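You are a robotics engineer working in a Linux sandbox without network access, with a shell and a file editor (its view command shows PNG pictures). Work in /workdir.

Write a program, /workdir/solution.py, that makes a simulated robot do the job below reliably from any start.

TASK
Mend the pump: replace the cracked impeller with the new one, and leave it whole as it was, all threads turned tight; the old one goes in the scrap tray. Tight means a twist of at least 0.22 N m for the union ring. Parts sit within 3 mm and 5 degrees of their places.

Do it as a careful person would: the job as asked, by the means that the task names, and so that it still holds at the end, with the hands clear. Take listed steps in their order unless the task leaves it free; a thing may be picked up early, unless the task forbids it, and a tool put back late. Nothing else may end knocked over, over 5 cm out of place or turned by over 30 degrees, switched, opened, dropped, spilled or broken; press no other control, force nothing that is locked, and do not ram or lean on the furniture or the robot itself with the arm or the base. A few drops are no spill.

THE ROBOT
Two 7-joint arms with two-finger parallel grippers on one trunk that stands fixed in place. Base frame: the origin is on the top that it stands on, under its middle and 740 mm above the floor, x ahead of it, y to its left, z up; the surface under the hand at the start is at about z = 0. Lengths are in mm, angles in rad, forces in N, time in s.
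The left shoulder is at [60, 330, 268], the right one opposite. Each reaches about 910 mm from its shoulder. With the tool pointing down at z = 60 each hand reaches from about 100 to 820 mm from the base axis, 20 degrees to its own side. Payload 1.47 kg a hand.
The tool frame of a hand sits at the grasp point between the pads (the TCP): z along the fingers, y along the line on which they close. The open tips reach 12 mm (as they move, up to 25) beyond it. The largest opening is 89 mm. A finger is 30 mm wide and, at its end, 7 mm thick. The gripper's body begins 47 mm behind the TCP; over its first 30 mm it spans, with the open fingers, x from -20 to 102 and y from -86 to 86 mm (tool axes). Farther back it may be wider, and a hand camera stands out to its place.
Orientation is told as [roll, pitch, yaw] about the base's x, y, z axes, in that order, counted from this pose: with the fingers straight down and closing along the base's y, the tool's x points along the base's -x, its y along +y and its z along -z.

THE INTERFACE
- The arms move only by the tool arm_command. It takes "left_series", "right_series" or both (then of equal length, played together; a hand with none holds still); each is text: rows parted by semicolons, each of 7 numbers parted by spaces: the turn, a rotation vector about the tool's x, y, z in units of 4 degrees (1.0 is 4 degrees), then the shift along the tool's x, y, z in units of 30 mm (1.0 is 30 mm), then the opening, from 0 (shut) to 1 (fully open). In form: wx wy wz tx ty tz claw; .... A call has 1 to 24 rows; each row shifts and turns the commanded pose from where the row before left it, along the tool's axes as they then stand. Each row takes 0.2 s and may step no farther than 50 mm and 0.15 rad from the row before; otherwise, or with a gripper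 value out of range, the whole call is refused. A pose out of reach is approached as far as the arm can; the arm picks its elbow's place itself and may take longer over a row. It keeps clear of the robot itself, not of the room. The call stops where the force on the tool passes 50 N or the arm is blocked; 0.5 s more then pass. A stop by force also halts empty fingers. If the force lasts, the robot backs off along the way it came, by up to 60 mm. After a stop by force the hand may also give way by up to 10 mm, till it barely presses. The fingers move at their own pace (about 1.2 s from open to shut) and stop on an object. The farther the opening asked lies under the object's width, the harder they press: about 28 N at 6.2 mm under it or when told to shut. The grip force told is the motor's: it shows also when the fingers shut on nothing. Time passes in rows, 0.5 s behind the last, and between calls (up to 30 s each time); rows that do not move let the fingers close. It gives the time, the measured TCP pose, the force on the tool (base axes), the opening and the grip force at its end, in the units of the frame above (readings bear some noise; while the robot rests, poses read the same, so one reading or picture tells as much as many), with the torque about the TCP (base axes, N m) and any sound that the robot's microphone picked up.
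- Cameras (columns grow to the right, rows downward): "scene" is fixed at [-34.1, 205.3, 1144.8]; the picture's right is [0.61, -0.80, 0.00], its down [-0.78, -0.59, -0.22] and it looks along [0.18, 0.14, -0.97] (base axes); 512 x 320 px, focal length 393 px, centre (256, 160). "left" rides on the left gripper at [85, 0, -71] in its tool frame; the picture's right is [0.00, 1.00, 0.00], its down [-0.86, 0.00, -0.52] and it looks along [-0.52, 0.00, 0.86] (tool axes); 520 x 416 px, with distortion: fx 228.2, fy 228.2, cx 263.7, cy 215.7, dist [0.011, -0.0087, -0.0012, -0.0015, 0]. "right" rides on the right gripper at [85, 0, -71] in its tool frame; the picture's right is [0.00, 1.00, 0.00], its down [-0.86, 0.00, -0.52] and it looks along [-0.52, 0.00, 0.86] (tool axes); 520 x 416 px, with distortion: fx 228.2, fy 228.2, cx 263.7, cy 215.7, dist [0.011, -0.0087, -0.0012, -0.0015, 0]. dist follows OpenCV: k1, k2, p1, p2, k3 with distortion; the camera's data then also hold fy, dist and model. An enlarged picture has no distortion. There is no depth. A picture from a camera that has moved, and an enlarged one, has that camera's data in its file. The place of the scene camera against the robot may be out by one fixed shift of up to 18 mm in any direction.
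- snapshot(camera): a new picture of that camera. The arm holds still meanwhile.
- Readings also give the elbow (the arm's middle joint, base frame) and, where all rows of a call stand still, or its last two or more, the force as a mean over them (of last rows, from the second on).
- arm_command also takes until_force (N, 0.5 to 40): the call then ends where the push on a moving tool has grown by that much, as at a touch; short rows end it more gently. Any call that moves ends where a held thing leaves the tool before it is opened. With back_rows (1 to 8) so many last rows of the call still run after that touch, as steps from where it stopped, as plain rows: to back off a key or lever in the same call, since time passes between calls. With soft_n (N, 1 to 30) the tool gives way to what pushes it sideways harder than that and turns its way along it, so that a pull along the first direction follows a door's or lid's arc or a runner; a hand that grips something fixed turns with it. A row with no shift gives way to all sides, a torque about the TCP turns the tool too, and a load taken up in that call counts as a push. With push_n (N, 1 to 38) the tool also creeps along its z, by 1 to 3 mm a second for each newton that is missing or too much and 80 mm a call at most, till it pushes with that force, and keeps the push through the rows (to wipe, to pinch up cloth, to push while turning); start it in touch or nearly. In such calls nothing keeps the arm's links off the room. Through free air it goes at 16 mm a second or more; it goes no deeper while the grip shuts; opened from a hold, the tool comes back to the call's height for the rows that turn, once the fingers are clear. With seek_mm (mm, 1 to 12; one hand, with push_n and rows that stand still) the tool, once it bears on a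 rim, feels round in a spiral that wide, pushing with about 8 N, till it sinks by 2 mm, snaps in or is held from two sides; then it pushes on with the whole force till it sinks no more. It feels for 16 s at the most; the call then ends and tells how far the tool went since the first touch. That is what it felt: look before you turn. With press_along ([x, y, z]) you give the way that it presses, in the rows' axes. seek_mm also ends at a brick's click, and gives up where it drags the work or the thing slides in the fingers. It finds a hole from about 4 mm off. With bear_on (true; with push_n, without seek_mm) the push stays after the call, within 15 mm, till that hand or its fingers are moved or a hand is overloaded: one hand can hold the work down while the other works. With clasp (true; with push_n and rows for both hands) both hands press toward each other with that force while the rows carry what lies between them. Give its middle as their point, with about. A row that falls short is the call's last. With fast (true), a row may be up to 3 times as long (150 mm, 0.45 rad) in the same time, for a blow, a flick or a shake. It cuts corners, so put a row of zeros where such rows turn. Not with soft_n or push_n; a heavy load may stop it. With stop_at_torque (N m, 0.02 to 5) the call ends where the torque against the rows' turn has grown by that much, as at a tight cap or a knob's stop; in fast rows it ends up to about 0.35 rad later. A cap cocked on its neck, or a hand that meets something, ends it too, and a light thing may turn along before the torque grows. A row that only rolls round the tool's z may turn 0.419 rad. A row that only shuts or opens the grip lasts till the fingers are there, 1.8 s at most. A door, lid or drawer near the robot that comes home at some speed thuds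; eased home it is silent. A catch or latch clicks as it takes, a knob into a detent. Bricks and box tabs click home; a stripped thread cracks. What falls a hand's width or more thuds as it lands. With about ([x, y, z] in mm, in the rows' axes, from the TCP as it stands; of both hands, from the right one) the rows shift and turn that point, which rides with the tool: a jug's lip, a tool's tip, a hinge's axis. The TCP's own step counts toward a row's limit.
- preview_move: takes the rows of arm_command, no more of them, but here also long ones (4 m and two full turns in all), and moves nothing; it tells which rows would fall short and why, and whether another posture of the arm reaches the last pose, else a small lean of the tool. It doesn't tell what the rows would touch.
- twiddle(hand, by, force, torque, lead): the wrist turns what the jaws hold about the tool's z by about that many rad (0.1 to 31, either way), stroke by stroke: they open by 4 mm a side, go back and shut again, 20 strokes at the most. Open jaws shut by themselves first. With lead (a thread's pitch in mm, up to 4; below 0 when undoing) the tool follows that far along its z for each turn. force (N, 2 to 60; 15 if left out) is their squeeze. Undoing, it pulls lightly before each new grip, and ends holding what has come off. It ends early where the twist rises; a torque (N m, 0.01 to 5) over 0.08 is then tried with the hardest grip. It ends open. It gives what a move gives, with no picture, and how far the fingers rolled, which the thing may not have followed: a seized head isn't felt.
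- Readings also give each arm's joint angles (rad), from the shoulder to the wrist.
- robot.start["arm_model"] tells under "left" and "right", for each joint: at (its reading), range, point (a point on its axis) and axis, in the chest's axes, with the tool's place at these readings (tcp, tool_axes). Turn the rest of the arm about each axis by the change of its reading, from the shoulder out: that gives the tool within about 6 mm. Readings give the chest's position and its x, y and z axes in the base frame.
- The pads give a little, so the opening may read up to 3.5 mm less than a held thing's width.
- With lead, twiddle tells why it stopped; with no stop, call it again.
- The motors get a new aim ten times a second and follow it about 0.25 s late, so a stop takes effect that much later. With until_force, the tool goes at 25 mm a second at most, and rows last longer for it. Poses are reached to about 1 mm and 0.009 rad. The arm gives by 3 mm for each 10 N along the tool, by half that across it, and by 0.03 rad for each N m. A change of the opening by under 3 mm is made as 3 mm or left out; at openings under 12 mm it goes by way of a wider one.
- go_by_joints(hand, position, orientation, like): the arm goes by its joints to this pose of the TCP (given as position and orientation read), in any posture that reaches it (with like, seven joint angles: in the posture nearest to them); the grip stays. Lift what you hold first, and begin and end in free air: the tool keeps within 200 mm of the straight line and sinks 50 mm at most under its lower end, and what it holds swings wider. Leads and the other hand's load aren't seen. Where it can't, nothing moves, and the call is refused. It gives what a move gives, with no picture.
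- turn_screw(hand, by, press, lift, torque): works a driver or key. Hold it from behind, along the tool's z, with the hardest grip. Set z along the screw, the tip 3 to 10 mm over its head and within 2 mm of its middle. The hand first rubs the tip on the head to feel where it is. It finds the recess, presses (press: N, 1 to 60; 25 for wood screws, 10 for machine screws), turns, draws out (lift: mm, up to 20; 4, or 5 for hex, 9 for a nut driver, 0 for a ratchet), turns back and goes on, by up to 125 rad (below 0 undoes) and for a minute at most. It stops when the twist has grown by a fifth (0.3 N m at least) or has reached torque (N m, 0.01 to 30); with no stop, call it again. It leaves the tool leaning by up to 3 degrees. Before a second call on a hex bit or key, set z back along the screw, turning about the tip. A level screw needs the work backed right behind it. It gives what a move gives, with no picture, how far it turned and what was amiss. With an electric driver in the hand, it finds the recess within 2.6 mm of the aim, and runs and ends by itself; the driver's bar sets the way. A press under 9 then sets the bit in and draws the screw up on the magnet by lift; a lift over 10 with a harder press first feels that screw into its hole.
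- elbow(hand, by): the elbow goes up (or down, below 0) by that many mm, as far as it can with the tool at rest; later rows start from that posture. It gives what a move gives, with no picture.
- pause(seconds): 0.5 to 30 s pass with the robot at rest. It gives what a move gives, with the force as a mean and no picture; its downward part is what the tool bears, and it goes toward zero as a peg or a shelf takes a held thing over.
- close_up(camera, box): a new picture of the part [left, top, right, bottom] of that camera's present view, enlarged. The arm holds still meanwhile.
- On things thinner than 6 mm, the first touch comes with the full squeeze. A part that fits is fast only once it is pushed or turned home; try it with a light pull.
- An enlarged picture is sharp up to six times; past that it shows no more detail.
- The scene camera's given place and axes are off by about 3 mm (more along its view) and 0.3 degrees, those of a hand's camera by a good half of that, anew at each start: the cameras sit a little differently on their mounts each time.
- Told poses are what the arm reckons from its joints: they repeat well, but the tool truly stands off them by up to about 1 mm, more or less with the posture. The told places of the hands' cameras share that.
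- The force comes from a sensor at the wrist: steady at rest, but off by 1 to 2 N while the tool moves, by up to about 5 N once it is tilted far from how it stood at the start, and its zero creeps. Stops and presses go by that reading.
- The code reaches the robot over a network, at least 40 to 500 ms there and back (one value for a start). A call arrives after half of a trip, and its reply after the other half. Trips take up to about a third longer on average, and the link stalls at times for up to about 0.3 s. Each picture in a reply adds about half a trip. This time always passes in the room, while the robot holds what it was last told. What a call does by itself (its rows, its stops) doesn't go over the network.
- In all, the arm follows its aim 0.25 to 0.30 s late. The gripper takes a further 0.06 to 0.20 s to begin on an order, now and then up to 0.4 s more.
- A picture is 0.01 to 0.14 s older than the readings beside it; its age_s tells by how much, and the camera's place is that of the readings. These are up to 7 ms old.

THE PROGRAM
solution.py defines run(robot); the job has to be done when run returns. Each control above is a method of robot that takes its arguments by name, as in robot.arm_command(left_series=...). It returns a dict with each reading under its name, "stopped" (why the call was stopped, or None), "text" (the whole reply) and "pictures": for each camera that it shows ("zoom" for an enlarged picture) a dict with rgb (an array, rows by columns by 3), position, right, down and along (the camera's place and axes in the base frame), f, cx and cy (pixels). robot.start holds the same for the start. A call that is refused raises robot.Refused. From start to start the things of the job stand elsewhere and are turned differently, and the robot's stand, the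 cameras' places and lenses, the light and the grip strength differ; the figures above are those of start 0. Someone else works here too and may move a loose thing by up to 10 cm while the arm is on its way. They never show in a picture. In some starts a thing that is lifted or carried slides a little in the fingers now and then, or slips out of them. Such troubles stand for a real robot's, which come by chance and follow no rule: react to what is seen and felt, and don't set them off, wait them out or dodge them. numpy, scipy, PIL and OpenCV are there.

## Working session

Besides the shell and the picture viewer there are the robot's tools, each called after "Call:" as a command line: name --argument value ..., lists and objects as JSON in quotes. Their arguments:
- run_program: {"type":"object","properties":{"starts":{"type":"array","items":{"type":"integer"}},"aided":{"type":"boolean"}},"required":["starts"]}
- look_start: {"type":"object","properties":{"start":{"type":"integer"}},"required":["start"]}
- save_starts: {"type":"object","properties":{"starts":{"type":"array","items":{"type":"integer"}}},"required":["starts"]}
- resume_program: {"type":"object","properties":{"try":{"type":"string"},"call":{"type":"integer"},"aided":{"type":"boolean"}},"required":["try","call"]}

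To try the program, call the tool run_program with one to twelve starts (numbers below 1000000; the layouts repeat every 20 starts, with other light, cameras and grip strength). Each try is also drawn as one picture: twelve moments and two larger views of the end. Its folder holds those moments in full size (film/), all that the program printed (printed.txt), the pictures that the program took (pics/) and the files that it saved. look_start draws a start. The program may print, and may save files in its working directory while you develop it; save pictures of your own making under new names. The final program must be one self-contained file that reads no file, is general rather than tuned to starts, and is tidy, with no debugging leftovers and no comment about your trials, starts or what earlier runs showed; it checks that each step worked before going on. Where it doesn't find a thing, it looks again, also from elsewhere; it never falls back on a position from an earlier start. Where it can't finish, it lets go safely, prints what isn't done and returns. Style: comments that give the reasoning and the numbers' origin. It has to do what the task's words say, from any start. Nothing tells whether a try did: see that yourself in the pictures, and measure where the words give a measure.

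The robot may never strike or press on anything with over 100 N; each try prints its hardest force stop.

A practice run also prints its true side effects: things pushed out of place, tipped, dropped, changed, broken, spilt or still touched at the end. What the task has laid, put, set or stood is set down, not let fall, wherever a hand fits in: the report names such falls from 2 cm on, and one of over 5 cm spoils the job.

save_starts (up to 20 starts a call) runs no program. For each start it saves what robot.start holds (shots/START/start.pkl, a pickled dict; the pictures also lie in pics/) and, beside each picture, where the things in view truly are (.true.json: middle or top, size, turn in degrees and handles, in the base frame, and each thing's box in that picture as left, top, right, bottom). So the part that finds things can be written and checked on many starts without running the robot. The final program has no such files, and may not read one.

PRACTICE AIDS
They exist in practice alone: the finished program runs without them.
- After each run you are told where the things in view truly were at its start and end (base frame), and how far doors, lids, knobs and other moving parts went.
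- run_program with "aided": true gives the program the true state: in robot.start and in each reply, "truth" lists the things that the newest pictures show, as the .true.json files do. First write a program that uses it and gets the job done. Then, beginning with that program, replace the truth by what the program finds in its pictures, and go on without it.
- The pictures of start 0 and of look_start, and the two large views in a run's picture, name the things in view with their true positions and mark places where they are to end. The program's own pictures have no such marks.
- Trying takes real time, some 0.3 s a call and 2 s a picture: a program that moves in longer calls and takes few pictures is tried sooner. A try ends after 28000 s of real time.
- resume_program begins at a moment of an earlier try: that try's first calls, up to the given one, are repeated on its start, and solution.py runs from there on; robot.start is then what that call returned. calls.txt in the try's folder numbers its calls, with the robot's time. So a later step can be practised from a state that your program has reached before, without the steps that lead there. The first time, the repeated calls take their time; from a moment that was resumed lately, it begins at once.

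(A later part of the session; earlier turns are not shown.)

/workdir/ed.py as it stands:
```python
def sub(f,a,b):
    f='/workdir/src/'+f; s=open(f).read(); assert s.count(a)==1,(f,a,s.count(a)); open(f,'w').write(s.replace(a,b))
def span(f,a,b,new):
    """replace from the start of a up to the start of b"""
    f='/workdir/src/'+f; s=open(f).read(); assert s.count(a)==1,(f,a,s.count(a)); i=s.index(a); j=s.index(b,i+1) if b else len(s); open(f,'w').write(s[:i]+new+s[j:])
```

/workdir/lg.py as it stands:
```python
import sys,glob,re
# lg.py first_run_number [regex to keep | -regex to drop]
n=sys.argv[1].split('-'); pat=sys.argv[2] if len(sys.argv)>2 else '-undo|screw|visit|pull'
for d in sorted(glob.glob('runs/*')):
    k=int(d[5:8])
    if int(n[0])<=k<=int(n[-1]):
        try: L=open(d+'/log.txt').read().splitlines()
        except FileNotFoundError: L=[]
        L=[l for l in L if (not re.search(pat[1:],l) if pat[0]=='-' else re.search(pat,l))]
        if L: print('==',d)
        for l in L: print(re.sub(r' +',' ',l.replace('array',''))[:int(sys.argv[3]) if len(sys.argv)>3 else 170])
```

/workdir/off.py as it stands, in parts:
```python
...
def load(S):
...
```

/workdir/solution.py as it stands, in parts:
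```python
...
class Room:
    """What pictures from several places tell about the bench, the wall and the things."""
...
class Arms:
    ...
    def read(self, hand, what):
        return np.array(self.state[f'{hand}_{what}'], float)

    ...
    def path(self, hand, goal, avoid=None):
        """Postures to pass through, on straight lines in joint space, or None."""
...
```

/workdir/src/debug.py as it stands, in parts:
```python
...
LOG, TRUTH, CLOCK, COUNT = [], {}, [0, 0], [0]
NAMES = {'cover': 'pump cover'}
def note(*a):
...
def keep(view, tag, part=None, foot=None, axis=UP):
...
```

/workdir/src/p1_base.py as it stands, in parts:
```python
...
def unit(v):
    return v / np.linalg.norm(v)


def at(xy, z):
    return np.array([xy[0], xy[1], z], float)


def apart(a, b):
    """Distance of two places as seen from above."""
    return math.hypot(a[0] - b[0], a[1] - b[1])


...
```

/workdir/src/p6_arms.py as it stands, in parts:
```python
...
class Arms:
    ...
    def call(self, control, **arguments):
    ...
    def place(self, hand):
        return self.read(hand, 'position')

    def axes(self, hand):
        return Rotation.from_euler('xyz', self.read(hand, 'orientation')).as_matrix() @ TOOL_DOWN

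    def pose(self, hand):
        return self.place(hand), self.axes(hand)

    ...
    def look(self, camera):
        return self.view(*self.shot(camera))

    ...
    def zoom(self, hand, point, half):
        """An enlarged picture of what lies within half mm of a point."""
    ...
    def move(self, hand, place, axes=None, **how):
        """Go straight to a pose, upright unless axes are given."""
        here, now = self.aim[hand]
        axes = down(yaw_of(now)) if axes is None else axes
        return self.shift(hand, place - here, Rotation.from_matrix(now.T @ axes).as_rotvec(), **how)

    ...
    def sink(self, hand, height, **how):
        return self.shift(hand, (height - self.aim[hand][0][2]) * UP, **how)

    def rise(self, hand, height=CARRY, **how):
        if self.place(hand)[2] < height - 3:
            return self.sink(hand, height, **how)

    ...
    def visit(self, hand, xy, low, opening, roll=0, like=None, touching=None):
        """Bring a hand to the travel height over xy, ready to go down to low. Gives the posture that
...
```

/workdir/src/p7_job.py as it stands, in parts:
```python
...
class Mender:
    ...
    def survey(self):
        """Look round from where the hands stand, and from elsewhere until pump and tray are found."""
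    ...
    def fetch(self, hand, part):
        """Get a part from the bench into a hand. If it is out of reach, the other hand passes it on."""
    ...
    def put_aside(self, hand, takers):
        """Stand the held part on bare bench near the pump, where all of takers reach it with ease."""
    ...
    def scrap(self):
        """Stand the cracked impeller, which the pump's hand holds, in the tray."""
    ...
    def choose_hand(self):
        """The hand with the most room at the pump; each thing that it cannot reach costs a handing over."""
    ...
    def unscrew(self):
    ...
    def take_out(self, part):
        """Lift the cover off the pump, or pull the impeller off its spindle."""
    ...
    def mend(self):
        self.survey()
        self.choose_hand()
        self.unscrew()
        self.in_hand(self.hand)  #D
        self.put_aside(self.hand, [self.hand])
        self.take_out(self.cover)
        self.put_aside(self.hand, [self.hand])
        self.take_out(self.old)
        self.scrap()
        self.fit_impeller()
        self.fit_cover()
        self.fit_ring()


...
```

```bash
cd /workdir && python lg.py 16 '-visit|in hand|measure' 150
```

```text
== runs/016_start2
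 12 17 survey [120. 145.] [ 397.5 -312.5 1.57] [165. 260.]
 12 17 make way left [-2.01 -0.25 0.77 1.71 0.26 1.36 -2.13] 116.48 52.70 2
 23 36 feel union ring 144.20 0.20
 31 47 undo 0.25 [109.89 149.87] [108.3 147.1 127.1] [ 2.2 -5.1 3.2] [ 0.04 0.27 -0.05] False
 36 55 undo 0.50 [109.92 149.68] [109.7 149.3 127.9] [ 0.7 -0.5 0.7] [0.04 0.01 0.02] False
 40 62 undo 0.75 [109.75 149.56] [109.6 149.3 128.3] [0.5 0. 0.7] [-0.05 0.01 -0.02] False
 44 69 undo 1.00 [109.83 149.51] [109.6 149.1 128.7] [0.6 0.2 0.6] [-0.04 0. 0.01] False
 48 75 undo 1.25 [109.85 149.4 ] [109.8 149.3 130.1] [ 0.5 -0.4 0.7] [0. 0.14 0.02] False
 53 83 undo 1.50 [109.99 149.42] [110.1 149.6 130.7] [2.1 4.4 0.4] [-0.07 0.02 -0.03] False
 57 90 undo 1.75 [109.94 149.66] [109.9 149.6 131.3] [0.8 0.4 1.1] [ 0. 0.29 -0.03] False
 61 97 undo 2.00 [109.87 149.55] [109.8 149.3 131.8] [0.3 0.1 0.8] [0.03 0. 0.02] False
 65 104 undo 2.25 [109.87 149.55] [109.6 149.2 132.8] [0.8 0.4 0.8] [0. 0.06 0.03] False
 69 111 undo 2.50 [109.87 149.55] [109.8 149.2 133.1] [0.7 0. 1.1] [0.12 0.08 0.02] False
 73 118 undo 2.75 [109.87 149.55] [109.9 149.7 134.8] [-0.1 0.3 3.2] [-0.02 0. -0.03] False
 77 124 undo 3.00 [109.87 149.55] [109.7 149.3 134.6] [-0.5 0.2 1.1] [ 0. -0.05 0.01] False
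 81 131 undo 3.25 [109.87 149.55] [109.5 149.5 135. ] [0.7 0.8 0.5] [-0.04 0.01 0.01] False
 82 134 bias [-2.44 1.05 0. ] pump off (([-0.13, -0.45]), 0)
 86 137 spot [295. 150.] 1.00 1.00 true (([ 0.81, -0.12, 0.8 ]), 0)
 88 149 set down union ring [1.4 0.7 0.9] [ 0. -0.2 0.9]
 96 164 feel cover 184.30 -0.70
104 178 pull [110.3 148.9 204.7] [-0.3 -0.2 0.3] None
107 180 spot [195. -25.] 1.00 1.00 true (([-0.42, -0.38, -1.1 ]), 0)
109 190 set down cover [ 1. 0.8 -0.8] [-0.3 -0.5 1.2]
117 204 feel cracked impeller 150.30 -0.70
125 218 pull [110.5 149.2 183. ] [-0.4 -0.4 0.3] None
129 222 tray [ 397.5 -312.5 1.57] [ 392.5 -300. 1.57] [ 397.5 -312.5] true (([-1.9 , -0.68, 0.5 ]), 3)
131 224 tray [ 392.5 -300. 1.57] [ 395. -305. 1.57] [ 392.5 -300. ] true (([-1.61, -1.17, 0.5 ]), 3)
133 233 set down cracked impeller [0.05 0.3 1.2 ] [ 0. -0.3 1.3]
136 237 make way left [-2.66 0.17 0.88 1.79 0.05 0.91 -2.09] 62.98 48.49 2
153 263 lower new impeller [ 0.03 0.35 13.7 ] [-0.3 0.6 0.5]
154 265 pushed -0.40 [ -1.9 -19.4 36.7]
161 277 feel new impeller 150.50 -0.50
161 277 new 0.20
180 303 lower cover [-0.57 0.25 4.3 ] [-0.7 0.2 1.1]
181 321 > arm_command ['the right tool went since the first touch: [-1.2, 0.7, -0.1]']
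181 321 sought cover [-1.37 1.35 0.6 ] [ 1.3 -2.9 6.8]
188 331 feel cover 184.20 -0.80
188 331 cover -0.10
207 359 lower union ring [ 0.53 -0.15 0.8 ] [-0.2 -0.4 1.3]
212 367 screw 2.75 [110.1 149.5 133.3] [ 2.8 -3.6 4.8] [ 0.04 -0.01 0.04] False
216 375 screw 2.50 [110. 149.7 132.3] [-0.3 0. 1. ] [ 0. -0.07 0.02] False
220 382 screw 2.25 [109.7 149.9 131.1] [-0.5 -0.2 1.4] [ 0. -0.05 0.04] False
224 389 screw 2.00 [109.8 149.7 130.7] [1.2 4.3 1. ] [-0.28 0.05 -0.02] False
228 397 screw 1.75 [109.9 149.7 129.7] [-0.4 -3.3 2.3] [ 0.03 -0.08 0.05] False
232 404 screw 1.50 [110. 149.6 128.7] [ 1.3 -3.4 2.4] [ 0.1 -0.03 0.02] False
236 411 screw 1.25 [109.9 149.6 128.6] [ 2.1 -3.8 4.8] [ 0.05 -0.07 0.04] False
240 419 screw 1.00 [110. 149.9 127.3] [0. 0.1 1.1] [-0.02 -0.05 0. ] False
244 426 screw 0.75 [110.5 149.3 126.4] [ 2.4 -3.5 2.1] [ 0.16 -0.09 0.04] False
248 434 screw 0.50 [110.6 149.5 125.7] [ 2.5 -4.4 3.4] [ 0.11 -0.09 0.05] False
252 443 screw 0.25 [109.8 149.6 125. ] [0. 3.4 0.7] [-0.28 -0.07 0.02] False
256 452 screw 0.00 [109.8 149.6 124.4] [-0.4 3.2 0.9] [-0.25 -0.1 0.11] False
260 459 screw 0.00 [109.7 149.6 125.4] [ 1. -0.6 1. ] [0.04 0.02 0.05] True
264 466 over 14.59 [-0.02 -0.06 0.72]
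271 475 feel union ring 144.10 0.10
271 475 ring -0.10
== runs/016_start4
 12 18 survey [265. 300.] [ 545. -162.5 1.57] [170. 265.]
 12 18 make way left [ 0.05 -0.17 -1.06 1.89 -0.3 1.61 -2.08] 35.37 49.33 2
 26 41 feel union ring 144.80 0.80
 34 54 undo 0.25 [260.21 300.12] [260.5 300.2 127. ] [ 3.3 6.1 -0.9] [ 0.07 -0.23 -0.04] False
 39 62 undo 0.50 [260.25 300.33] [259.4 300.1 128.1] [-2.9 -0.2 -0.2] [ 0.07 -0.07 0.01] False
 43 70 undo 0.75 [260.2 300.21] [259.8 300.1 128.8] [-2.3 -2.3 1.8] [ 0. 0.09 -0.03] False
 47 77 undo 1.00 [260.18 300.29] [259.5 300.1 129.9] [-2.5 -5.7 1.6] [ 0.04 0.05 -0.05] False
 51 85 undo 1.25 [260.19 300.08] [259.9 300. 130.8] [-2.1 -1. 1. ] [-0.02 -0.01 -0.03] False
 55 92 undo 1.50 [260.31 300.09] [260. 300. 131.] [-2.2 -1.5 0.8] [ 0.02 -0.03 -0.03] False
 59 100 undo 1.75 [260.14 300.08] [259.5 299.9 131.8] [-2.4 -1.1 0.6] [-0.07 0.02 -0.03] False
 63 107 undo 2.00 [259.93 300.02] [259.7 300. 132.6] [-2.3 0.6 0.3] [-0.12 0.05 0.02] False
 67 114 undo 2.25 [259.93 300.02] [259.2 299.8 133.3] [-2.7 -2.1 1.5] [ 0.06 -0.06 -0.03] False
 71 121 undo 2.50 [259.93 300.02] [259.5 299.9 134.1] [-2.5 -2.4 0.9] [ 0.03 0.01 -0.03] False
 75 128 undo 2.75 [259.93 300.02] [259.8 300.1 134.4] [-2. -2. 0.7] [ 0. -0.01 -0.03] False
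 79 135 undo 3.00 [259.93 300.02] [260.3 300.1 135. ] [-0.8 -0.2 0.4] [-0.05 -0.02 -0.01] False
 83 142 undo 3.25 [259.93 300.02] [260. 300.2 135.4] [-3.4 -1.9 0.7] [-0.04 0. 0. ] False
 84 145 bias [ 0.96 0.64 -0. ] pump off (([-1.07, 0.02]), 0)
 89 151 spot [260. 115.] 1.00 1.00 true (([-0.01, -0.48, 1.6 ]), 1)
 91 162 set down union ring [-0.8 -0.5 2. ] [ 0. -0.1 0.3]
100 179 feel cover 184.60 -0.40
108 193 pull [259.3 300.4 205. ] [-0.3 0.4 -0.3] None
109 193 make way left [ 0.49 -0.25 -0.96 1.8 -0.32 1.53 -2.09] 12.00 16.10 2
113 199 spot [125. 145.] 1.00 1.00 true (([ 0.26, 0.24, -0.5 ]), 0)
115 209 set down cover [-0.4 0.2 -0.6] [0.1 0. 0.5]
117 212 make way left [ 0.5 -0.26 -0.99 1.79 -0.25 1.56 -2.1 ] 11.31 17.63 2
125 227 feel cracked impeller 150.70 -0.30
133 242 pull [260.3 299.7 184.3] [ 0.3 0.3 -0.2] None
138 247 tray [ 545. -162.5 1.57] [ 550. -157.5 1.57] [ 545. -162.5] true (([-1.34, -0.07, 1.2 ]), 3)
140 257 set down cracked impeller [ 1.2 -1.1 1.5] [0. 0.2 0. ]
161 291 lower new impeller [ 0.07 0.08 13.3 ] [0.4 0.3 0. ]
162 294 pushed 0.00 [ -5.7 -21. 37.1]
169 307 feel new impeller 151.40 0.40
169 307 new 0.70
171 310 make way left [ 0.49 -0.26 -0.95 1.82 -0.18 1.45 -2.12] 11.85 17.05 2
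183 326 make way left [ 0.5 -0.18 -1.01 1.77 -0.23 1.43 -2.12] 11.48 17.10 2
192 340 lower cover [0.57 0.98 0. ] [0.1 0. 0.5]
197 348 feel cover 184.80 -0.20
197 348 cover 0.20
218 380 lower union ring [ 0.17 0.08 -0.3 ] [-0.2 0.4 0.2]
222 387 screw 2.75 [259.9 300.8 133.1] [ 0.7 0.4 -0.2] [-0.01 0.03 0.01] False
226 394 screw 2.50 [260.2 300.6 132.7] [ 0.5 0. -0.5] [0.07 0.01 0.03] False
230 402 screw 2.25 [260.2 300.4 132.4] [-0.1 0. 2.6] [-0.06 0. 0.04] False
234 409 screw 2.00 [260.2 300.5 130.9] [ 0.3 0.2 -0.2] [-0.01 0.02 0. ] False
238 416 screw 1.75 [260.2 299.8 130.6] [-0.6 -0.2 0.1] [ 0.01 -0.06 -0.01] False
242 424 screw 1.50 [260. 300.4 129.3] [-0.3 0.1 0. ] [ 0.01 -0.02 0. ] False
246 431 screw 1.25 [260.2 299.9 128.5] [ 0.1 0. -0.2] [-0.05 -0.01 0.02] False
250 438 screw 1.00 [260.1 300.2 127.9] [ 0. 0.3 -0.2] [-0.01 -0.01 0. ] False
254 446 screw 0.75 [260.1 300.2 127.2] [ 0. -0.8 0.2] [ 0.04 -0.01 0.03] False
258 453 screw 0.49 [260.2 300.4 126.1] [-1. -2.3 0. ] [ 0.23 -0.1 0.02] False
262 463 screw 0.24 [260.1 300.2 125.3] [ 0.5 1.6 -1.9] [ 0. 0.06 -0.01] False
266 473 screw -0.00 [259.9 300.3 125.5] [-0.1 0.3 -0.1] [ 0.06 0.03 -0.03] True
270 481 over 14.07 [-0.25 0.07 0.73]
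275 488 feel union ring 144.80 0.80
275 488 ring 0.00
```

```bash
cd /workdir && cat > build.py <<'EOF'
import glob,sys
final='final' in sys.argv
src=''.join(open(f).read() for f in sorted(glob.glob('/workdir/src/p[1-9]*.py')))
if final: src=''.join(l for l in src.splitlines(True) if not l.rstrip().endswith('#D'))
else:
    src+=open('/workdir/src/debug.py').read()
    for a in sys.argv[1:]:
        src+='\n'+(open(a).read() if a.endswith('.py') else a)+'\n'
compile(src,'solution.py','exec'); open('/workdir/solution.py','w').write(src); print(len(src.splitlines()),'lines')
EOF
cat >> src/debug.py <<'EOF'
def checkpoint(m, name):
    a = m.arms
    state = dict(room={k: v for k, v in vars(a.room).items() if k not in ('views', 'bare_masks')}, parts=[vars(p) for p in m.parts],
                 mender={k: v for k, v in vars(m).items() if k not in ('arms', 'parts', 'ring', 'cover', 'old', 'new')},
                 arms=dict(claw=a.claw, aim=a.aim, tint=a.tint, state=dict(a.state, pictures={})), held={h: p and p.name for h, p in a.held.items()},
                 start=a.robot.start, call=CLOCK[1])
    import gzip
    pickle.dump(state, gzip.open(f'cp_{name}_{CLOCK[1]}.gz', 'wb', 1))
class Proxy:
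    def __init__(self, robot, start): self._robot, self.start = robot, start
    def __getattr__(self, name): return getattr(self._robot, name)
def restore(robot, path):
    import gzip, glob
    s = pickle.load(gzip.open(glob.glob(path)[0]))
    m = Mender(Proxy(robot, s['start'])); a = m.arms
    a.room = Room.__new__(Room); vars(a.room).update(s['room']); vars(m).update(s['mender']); vars(a).update(s['arms'])
    for p, v in zip(m.parts, s['parts']):
        vars(p).update({k: v[k] for k in ('place', 'posture', 'top') if k in v})
    a.held = {h: next((p for p in m.parts if p.name == n), None) for h, n in s['held'].items()}
    CLOCK[1] = s['call']
    return m
EOF
python - <<'EOF'
from ed import *
sub('p7_job.py','''        self.scrap()
''','''        self.scrap()
        checkpoint(self, 'apart')  #D
''')
EOF
cat > src/x_apart.py <<'EOF'
def run(robot):
    m = Mender(robot)
    m.survey(); m.choose_hand(); checkpoint(m, 'surveyed'); m.unscrew(); checkpoint(m, 'ring')
    m.put_aside(m.hand, [m.hand]); m.take_out(m.cover); checkpoint(m, 'cover'); m.put_aside(m.hand, [m.hand]); m.take_out(m.old); checkpoint(m, 'old')
    m.put_aside(m.hand, [m.hand]); checkpoint(m, 'apart')
    print(TRUTH['new impeller'], TRUTH['pump cover'], TRUTH['union ring'])
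    print(os.path.exists('/workdir/build.py'), os.getcwd())
EOF
python build.py src/x_apart.py
```

```text
1241 lines
```

Call:
run_program --starts '[16,13]' --aided true

```text
start 16: the program ran to its end; ended at 224 s after 132 calls; force stops 0; side effects: none; picture: runs/017_start16/film.png
truly, at the start (base frame, mm): new impeller middle [228.0, -160.0, 24.0], turned 52.0 degrees; pump cover middle [340.0, 100.0, 133.0], turned -90.0 degrees; union ring middle [340.0, 100.0, 111.0], turned -90.0 degrees; scrap top [55.0, 560.0, 4.0], turned -91.0 degrees
truly, at the end (base frame, mm): new impeller middle [228.0, -160.0, 24.0], turned 52.0 degrees; pump cover middle [176.0, 9.0, 27.0], turned 15.0 degrees; union ring middle [380.0, -84.0, 9.0], turned -10.0 degrees; cracked impeller middle [527.0, 141.0, 24.0], turned -90.0 degrees; scrap top [55.0, 560.0, 4.0], turned -91.0 degrees; leaflet middle [630.0, -176.0, 133.0], turned -88.0 degrees
{'name': 'new impeller', 'centre': [228.0, -160.0, 24.0], 'size': [32.0, 32.0, 48.0], 'yaw': 52.0, 'tilt': 0, 'foot_top_z': [0.0, 48.0]} {'name': 'pump cover', 'centre': [176.0, 9.0, 27.0], 'size': [47.0, 47.0, 54.0], 'yaw': 15.0, 'tilt': 0, 'foot_top_z': [0.0, 54.0]} {'name': 'union ring', 'centre': [380.0, -84.0, 9.0], 'size': [58.0, 58.0, 18.0], 'yaw': -10.0, 'tilt': 0, 'foot_top_z': [0.0, 18.0]}
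True /workdir/runs/017_start16

start 13: the program ran to its end; ended at 259 s after 134 calls; force stops 0; side effects: none; picture: runs/017_start13/film.png
truly, at the start (base frame, mm): new impeller middle [90.0, 119.0, 24.0], turned -81.0 degrees; pump cover middle [113.0, -99.0, 133.0], turned 135.0 degrees; union ring middle [113.0, -99.0, 111.0], turned 135.0 degrees; scrap top [640.0, -222.0, 4.0], turned 134.0 degrees
truly, at the end (base frame, mm): new impeller middle [90.0, 119.0, 24.0], turned -81.0 degrees; pump cover middle [214.0, 82.0, 27.0], turned 89.0 degrees; union ring middle [290.0, -35.0, 9.0], turned -122.0 degrees; cracked impeller middle [349.0, -158.0, 24.0], turned 104.0 degrees; scrap top [640.0, -222.0, 4.0], turned 134.0 degrees; scrap tray middle [640.0, -222.0, 12.0], turned 134.0 degrees
{'name': 'new impeller', 'centre': [90.0, 119.0, 24.0], 'size': [32.0, 32.0, 48.0], 'yaw': -81.0, 'tilt': 0, 'foot_top_z': [0.0, 48.0]} {'name': 'pump cover', 'centre': [214.0, 82.0, 27.0], 'size': [47.0, 47.0, 54.0], 'yaw': 89.0, 'tilt': 0, 'foot_top_z': [0.0, 54.0]} {'name': 'union ring', 'centre': [290.0, -35.0, 9.0], 'size': [58.0, 58.0, 18.0], 'yaw': -122.0, 'tilt': 0, 'foot_top_z': [0.0, 18.0]}
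True /workdir/runs/017_start13
```

```bash
cd /workdir && cat > src/x_drop.py <<'EOF'
def drop(m, hand, h, v, way):
    a = m.arms; part = a.held[hand]
    a.sink(hand, part.grip + h)
    step = a.axes(hand).T @ at(way, 0) * v * 0.2 / 30
    rows = ['0 0 0 %.4f %.4f %.4f %.3f' % (*step, c) for c in [a.claw[hand]] * (2 if v < 150 else 1) + [part.opening / 89 + .2] * 2]
    a.held[hand] = None; a.claw[hand] = part.opening / 89 + .2
    p0 = a.place(hand)
    a.call('arm_command', **{hand + '_series': '; '.join(rows)}); a.aim[hand] = a.pose(hand)
    a.call('pause', seconds=3); a.rise(hand, 260)
    return p0[:2] + way * v * 0.2 * (len(rows) - 1.5)
def run(robot):
    m = restore(robot, CP); a = m.arms; hand = m.hand
    rng = np.random.default_rng()
    for part in (m.old, m.cover, m.ring, m.new):
        m.fetch(hand, part)
        way = unit(np.array(AWAY) - a.place(hand)[:2] + rng.normal(0, 30, 2))
        p = drop(m, hand, H, V, way)
        name = NAMES.get(part.name, part.name); TRUTH.pop(name, None)
        a.look('scene'); a.look(hand)
        t = TRUTH.get(name)
        print(part.name, H, V, t and (round(apart(t['centre'], p)), t['centre'], t['tilt'], t['yaw'], t['size'], t['foot_top_z']))
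        if t and t['centre'][2] > 0:
            xy = np.array(t['centre'][:2]); part.place = xy
            try:
                a.visit(hand, xy, 130, 40); a.move(hand, at(xy, 130))
                keep(a.zoom(hand, np.array(t['centre']), 55), 'd', part, at(xy, 0))
                print('    later', TRUTH[name]['centre'])
            except Trouble as e: print(e)
EOF
python build.py src/x_drop.py "CP='/workdir/runs/017_start16/cp_apart*'; AWAY=(330,260); H=150; V=80"
```

```text
1264 lines
```

Call:
resume_program --try "017_start16" --call 132 --aided true

```text
start 16: the program crashed; ended at 312 s after 76 calls; force stops 0; side effects: hb union is still touched; hb impeller old was dropped, not set down; picture: runs/018_start16/film.png
truly, at the start (base frame, mm): new impeller middle [228.0, -160.0, 24.0], turned 52.0 degrees; pump cover middle [340.0, 100.0, 133.0], turned -90.0 degrees; union ring middle [340.0, 100.0, 111.0], turned -90.0 degrees; scrap top [55.0, 560.0, 4.0], turned -91.0 degrees
truly, at the end (base frame, mm): new impeller middle [228.0, -160.0, 24.0], turned 52.0 degrees; pump cover middle [193.0, 53.0, 27.0], turned 25.0 degrees; union ring middle [432.0, -168.0, 158.0], turned -10.0 degrees; cracked impeller middle [504.0, 190.0, 16.0], turned -96.0 degrees; scrap top [55.0, 560.0, 4.0], turned -91.0 degrees; leaflet middle [630.0, -176.0, 133.0], turned -88.0 degrees
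cracked impeller 150 80 (19, [504.0, 190.0, 16.0], 76, -96.0, [32.0, 32.0, 48.0], [-6.0, 39.0])
    later [504.0, 190.0, 16.0]
cover 150 80 (9, [193.0, 53.0, 27.0], 0, 25.0, [47.0, 47.0, 54.0], [0.0, 54.0])
    later [193.0, 53.0, 27.0]
Traceback (most recent call last):
  File "solution.py", line 1250, in run
    p = drop(m, hand, H, V, way)
  File "solution.py", line 1241, in drop
    a.call('arm_command', **{hand + '_series': '; '.join(rows)}); a.aim[hand] = a.pose(hand)
    ~~~~~~^^^^^^^^^^^^^^^^^^^^^^^^^^^^^^^^^^^^^^^^^^^^^^^^^^^^^^
  File "solution.py", line 511, in call
    reply = getattr(self.robot, control)(**arguments)
Refused: 1.02 is not a number from 0 to 1
```

```bash
cd /workdir && sed -i 's/part.opening \/ 89 + .2/min(1, part.opening \/ 89 + .2)/g' src/x_drop.py && sed -i 's/^    rng = np.random.default_rng()/    rng = np.random.default_rng(); H, V = HV[rng.integers(len(HV))]/' src/x_drop.py && python build.py src/x_drop.py "CP='/workdir/runs/017_start16/cp_apart*'; AWAY=(330,260); HV=[(150,80),(150,230),(60,80),(60,230)]"
```

```text
1264 lines
```

Call:
resume_program --try "017_start16" --call 132 --aided true

```text
start 16: the program ran to its end; ended at 350 s after 107 calls; force stops 0; side effects: none; picture: runs/019_start16/film.png
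truly, at the start (base frame, mm): new impeller middle [228.0, -160.0, 24.0], turned 52.0 degrees; pump cover middle [340.0, 100.0, 133.0], turned -90.0 degrees; union ring middle [340.0, 100.0, 111.0], turned -90.0 degrees; scrap top [55.0, 560.0, 4.0], turned -91.0 degrees
truly, at the end (base frame, mm): new impeller middle [289.0, -155.0, 16.0], turned -100.0 degrees; pump cover middle [159.0, -4.0, 16.0], turned -64.0 degrees; union ring middle [444.0, -129.0, 9.0], turned -9.0 degrees; cracked impeller middle [425.0, 188.0, 15.0], turned -128.0 degrees; scrap top [55.0, 560.0, 4.0], turned -91.0 degrees; leaflet middle [630.0, -176.0, 133.0], turned -88.0 degrees
cracked impeller 60 80 (71, [425.0, 188.0, 15.0], 111, -128.0, [32.0, 32.0, 48.0], [-15.0, 45.0])
    later [425.0, 188.0, 15.0]
cover 60 80 (62, [159.0, -4.0, 16.0], 111, -64.0, [47.0, 47.0, 54.0], [-24.0, 56.0])
    later [159.0, -4.0, 16.0]
union ring 60 80 (22, [444.0, -129.0, 9.0], 0, -9.0, [58.0, 58.0, 18.0], [0.0, 18.0])
    later [444.0, -129.0, 9.0]
new impeller 60 80 (64, [289.0, -155.0, 16.0], 76, -100.0, [32.0, 32.0, 48.0], [-11.0, 44.0])
    later [289.0, -155.0, 16.0]
```

Call:
resume_program --try "017_start16" --call 132 --aided true

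```text
start 16: the program ran to its end; ended at 340 s after 97 calls; force stops 0; side effects: hb impeller old was dropped, not set down; picture: runs/020_start16/film.png
truly, at the start (base frame, mm): new impeller middle [228.0, -160.0, 24.0], turned 52.0 degrees; pump cover middle [340.0, 100.0, 133.0], turned -90.0 degrees; union ring middle [340.0, 100.0, 111.0], turned -90.0 degrees; scrap top [55.0, 560.0, 4.0], turned -91.0 degrees
truly, at the end (base frame, mm): 
cracked impeller 150 230 (121, [582.0, 132.0, 16.0], 76, -40.0, [32.0, 32.0, 48.0], [-11.0, 43.0])
    later [582.0, 132.0, 16.0]
cover 150 230 (21, [229.0, 52.0, 27.0], 0, 12.0, [47.0, 47.0, 54.0], [0.0, 54.0])
    later [229.0, 52.0, 27.0]
union ring 150 230 None
new impeller 150 230 None
```

Call:
resume_program --try "017_start16" --call 132 --aided true

```text
start 16: the program ran to its end; ended at 339 s after 100 calls; force stops 0; side effects: hb impeller old was dropped, not set down; picture: runs/021_start16/film.png
truly, at the start (base frame, mm): new impeller middle [228.0, -160.0, 24.0], turned 52.0 degrees; pump cover middle [340.0, 100.0, 133.0], turned -90.0 degrees; union ring middle [340.0, 100.0, 111.0], turned -90.0 degrees; scrap top [55.0, 560.0, 4.0], turned -91.0 degrees
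truly, at the end (base frame, mm): 
cracked impeller 150 80 (81, [439.0, 90.0, 16.0], 76, -179.0, [32.0, 32.0, 48.0], [-6.0, 39.0])
    later [439.0, 90.0, 16.0]
cover 150 80 (143, [149.0, -90.0, 31.0], 51, 13.0, [47.0, 47.0, 54.0], [-11.0, 74.0])
    later [149.0, -90.0, 31.0]
union ring 150 80 None
new impeller 150 80 None
```

Call:
resume_program --try "017_start16" --call 132 --aided true

```text
start 16: the program ran to its end; ended at 352 s after 107 calls; force stops 0; side effects: hb impeller old was dropped, not set down; picture: runs/022_start16/film.png
truly, at the start (base frame, mm): new impeller middle [228.0, -160.0, 24.0], turned 52.0 degrees; pump cover middle [340.0, 100.0, 133.0], turned -90.0 degrees; union ring middle [340.0, 100.0, 111.0], turned -90.0 degrees; scrap top [55.0, 560.0, 4.0], turned -91.0 degrees
truly, at the end (base frame, mm): new impeller middle [478.0, 92.0, 16.0], turned -19.0 degrees; pump cover middle [241.0, 85.0, 27.0], turned 25.0 degrees; union ring middle [411.0, -43.0, 9.0], turned 12.0 degrees; cracked impeller middle [514.0, 9.0, 24.0], turned 161.0 degrees; scrap top [55.0, 560.0, 4.0], turned -91.0 degrees; leaflet middle [630.0, -176.0, 133.0], turned -88.0 degrees
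cracked impeller 150 230 (166, [514.0, 9.0, 24.0], 0, 161.0, [32.0, 32.0, 48.0], [0.0, 48.0])
    later [514.0, 9.0, 24.0]
cover 150 230 (30, [241.0, 85.0, 27.0], 0, 25.0, [47.0, 47.0, 54.0], [0.0, 54.0])
    later [241.0, 85.0, 27.0]
union ring 150 230 (61, [411.0, -43.0, 9.0], 180, 12.0, [58.0, 58.0, 18.0], [0.0, 18.0])
    later [411.0, -43.0, 9.0]
new impeller 150 230 (293, [478.0, 92.0, 16.0], 76, -19.0, [32.0, 32.0, 48.0], [-9.0, 42.0])
    later [478.0, 92.0, 16.0]
```

```bash
cd /workdir && cat mont.py | head -20; ls runs/02[01]_start16/film | tail -4; python mont.py /tmp/a.png 4 -s0.6 runs/019_start16/k*d.jpg runs/02[012]_start16/k*d.jpg
```

```text
import sys, cv2, numpy as np
# mont.py out cols [rot] files...
out, cols = sys.argv[1], int(sys.argv[2]); fs = sys.argv[3:]
rot = False; sc=1
while fs[0].startswith('-'):
    if fs[0]=='-r': rot=True
    else: sc=float(fs[0][2:])
    fs=fs[1:]
ims=[cv2.imread(f) for f in fs]
if rot: ims=[i[::-1,::-1].copy() for i in ims]
if sc!=1: ims=[cv2.resize(i,None,fx=sc,fy=sc,interpolation=cv2.INTER_AREA if sc<1 else cv2.INTER_CUBIC) for i in ims]
H=max(i.shape[0] for i in ims); W=max(i.shape[1] for i in ims)
rows=(len(ims)+cols-1)//cols
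M=np.zeros((rows*H,cols*W,3),np.uint8)
for k,(i,f) in enumerate(zip(ims,fs)):
    cv2.putText(i,'/'.join(f.split('/')[-3::2])[-24:-4],(3,14),0,0.45,(0,255,255),1)
    M[k//cols*H:k//cols*H+i.shape[0],k%cols*W:k%cols*W+i.shape[1]]=i
cv2.imwrite(out,M)
08_317s.png
09_337s.png
10_339s.png
11_339s.png
```

View /tmp/a.png

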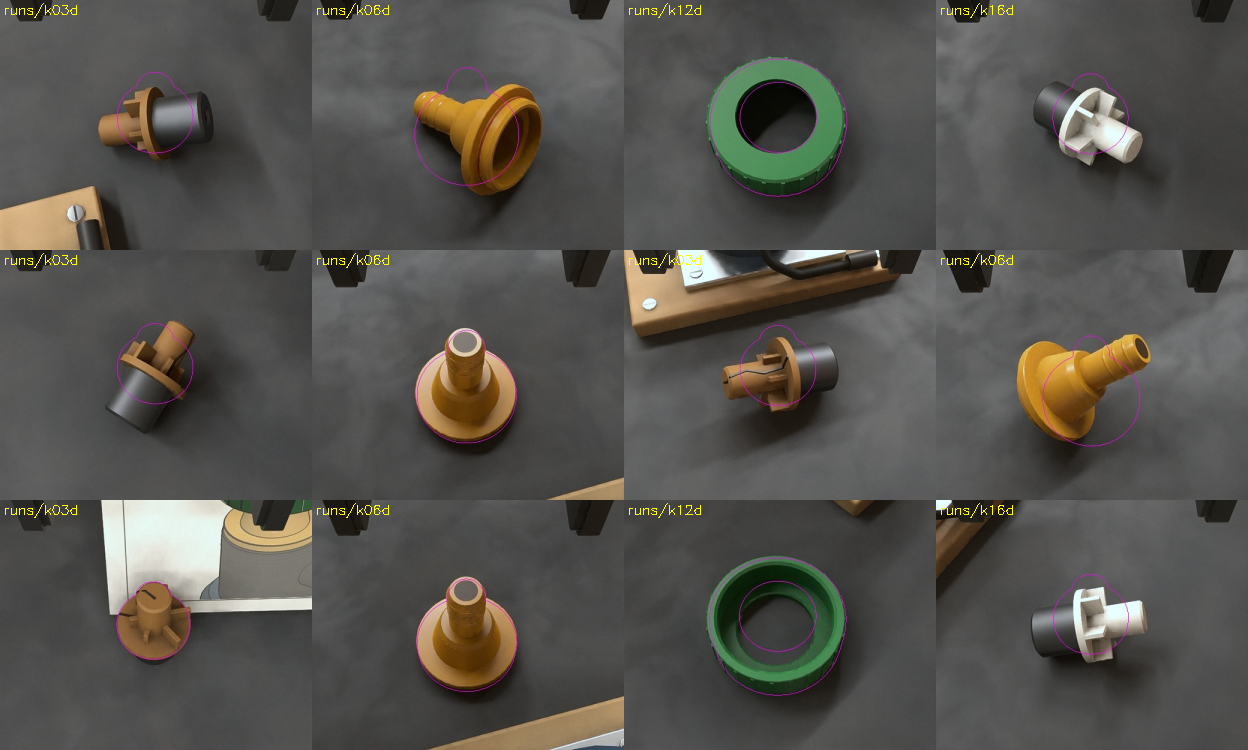

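View /workdir/runs/021_start16/film.png

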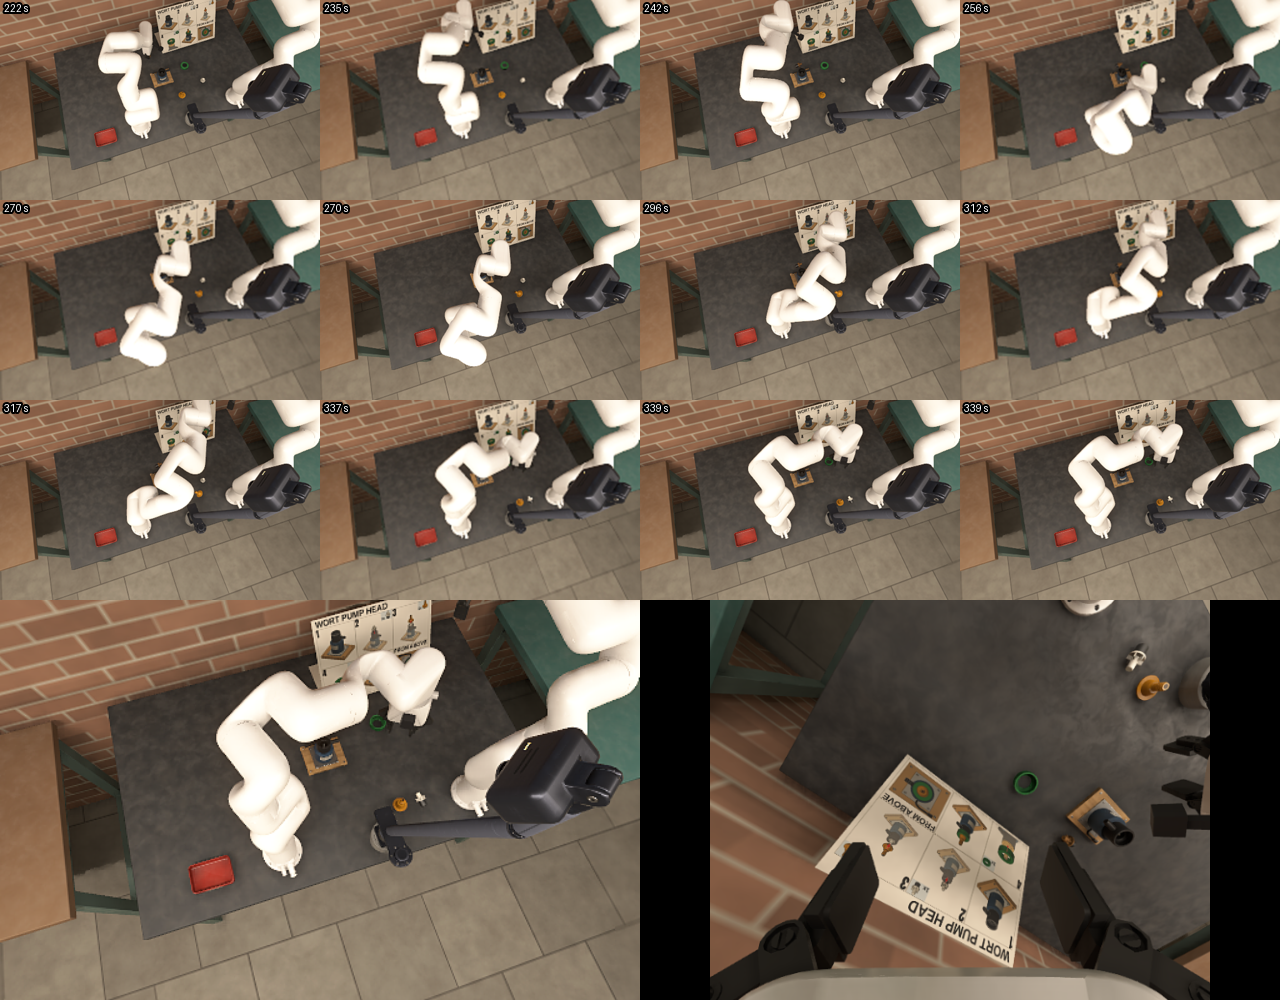

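```bash
cd /workdir && python - <<'EOF'
import re,glob,numpy as np
rows=[]
for f in glob.glob('runs/01[67]*/trace.txt'):
    last={}; tl=0; nl=0
    for l in open(f):
        w=l.split(); n=int(w[0]); t=float(w[1]); h=w[3]
        p=np.array(re.search(r' p (\S+ \S+ \S+)',l)[1].split(),float); q=np.array(re.search(r' q ((\S+ ){7})',l)[1].split(),float)
        if w[2]=='go_' and h in last and n==nl+1: rows.append((np.linalg.norm(p-last[h][0]),abs(q-last[h][1]).max(),abs(q-last[h][1])[:4].max(),t-tl))
        last[h]=(p,q); tl=t; nl=n
rows.sort(key=lambda r:r[1])
for r in rows[::2]: print('%5.0f mm  dq %.2f  arm %.2f  %.1f s'%r)
EOF
```

```text
   12 mm  dq 0.07  arm 0.03  1.6 s
  234 mm  dq 0.22  arm 0.22  2.7 s
   95 mm  dq 0.39  arm 0.39  1.5 s
  158 mm  dq 0.41  arm 0.41  2.2 s
  117 mm  dq 0.43  arm 0.43  1.7 s
  331 mm  dq 0.45  arm 0.45  2.2 s
  115 mm  dq 0.48  arm 0.48  1.5 s
  115 mm  dq 0.49  arm 0.49  1.6 s
   95 mm  dq 0.49  arm 0.49  1.5 s
  116 mm  dq 0.50  arm 0.50  1.6 s
  118 mm  dq 0.50  arm 0.50  1.6 s
  284 mm  dq 0.51  arm 0.51  2.3 s
  308 mm  dq 0.53  arm 0.50  1.8 s
  185 mm  dq 0.54  arm 0.50  1.7 s
  375 mm  dq 0.65  arm 0.65  1.7 s
  185 mm  dq 0.67  arm 0.67  1.8 s
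   98 mm  dq 0.69  arm 0.43  1.8 s
   86 mm  dq 0.71  arm 0.48  1.8 s
  106 mm  dq 0.73  arm 0.47  1.9 s
   85 mm  dq 0.73  arm 0.47  1.7 s
  228 mm  dq 0.85  arm 0.59  2.0 s
  110 mm  dq 0.95  arm 0.38  2.2 s
   93 mm  dq 1.08  arm 0.18  2.0 s
  186 mm  dq 1.63  arm 0.22  2.8 s
```

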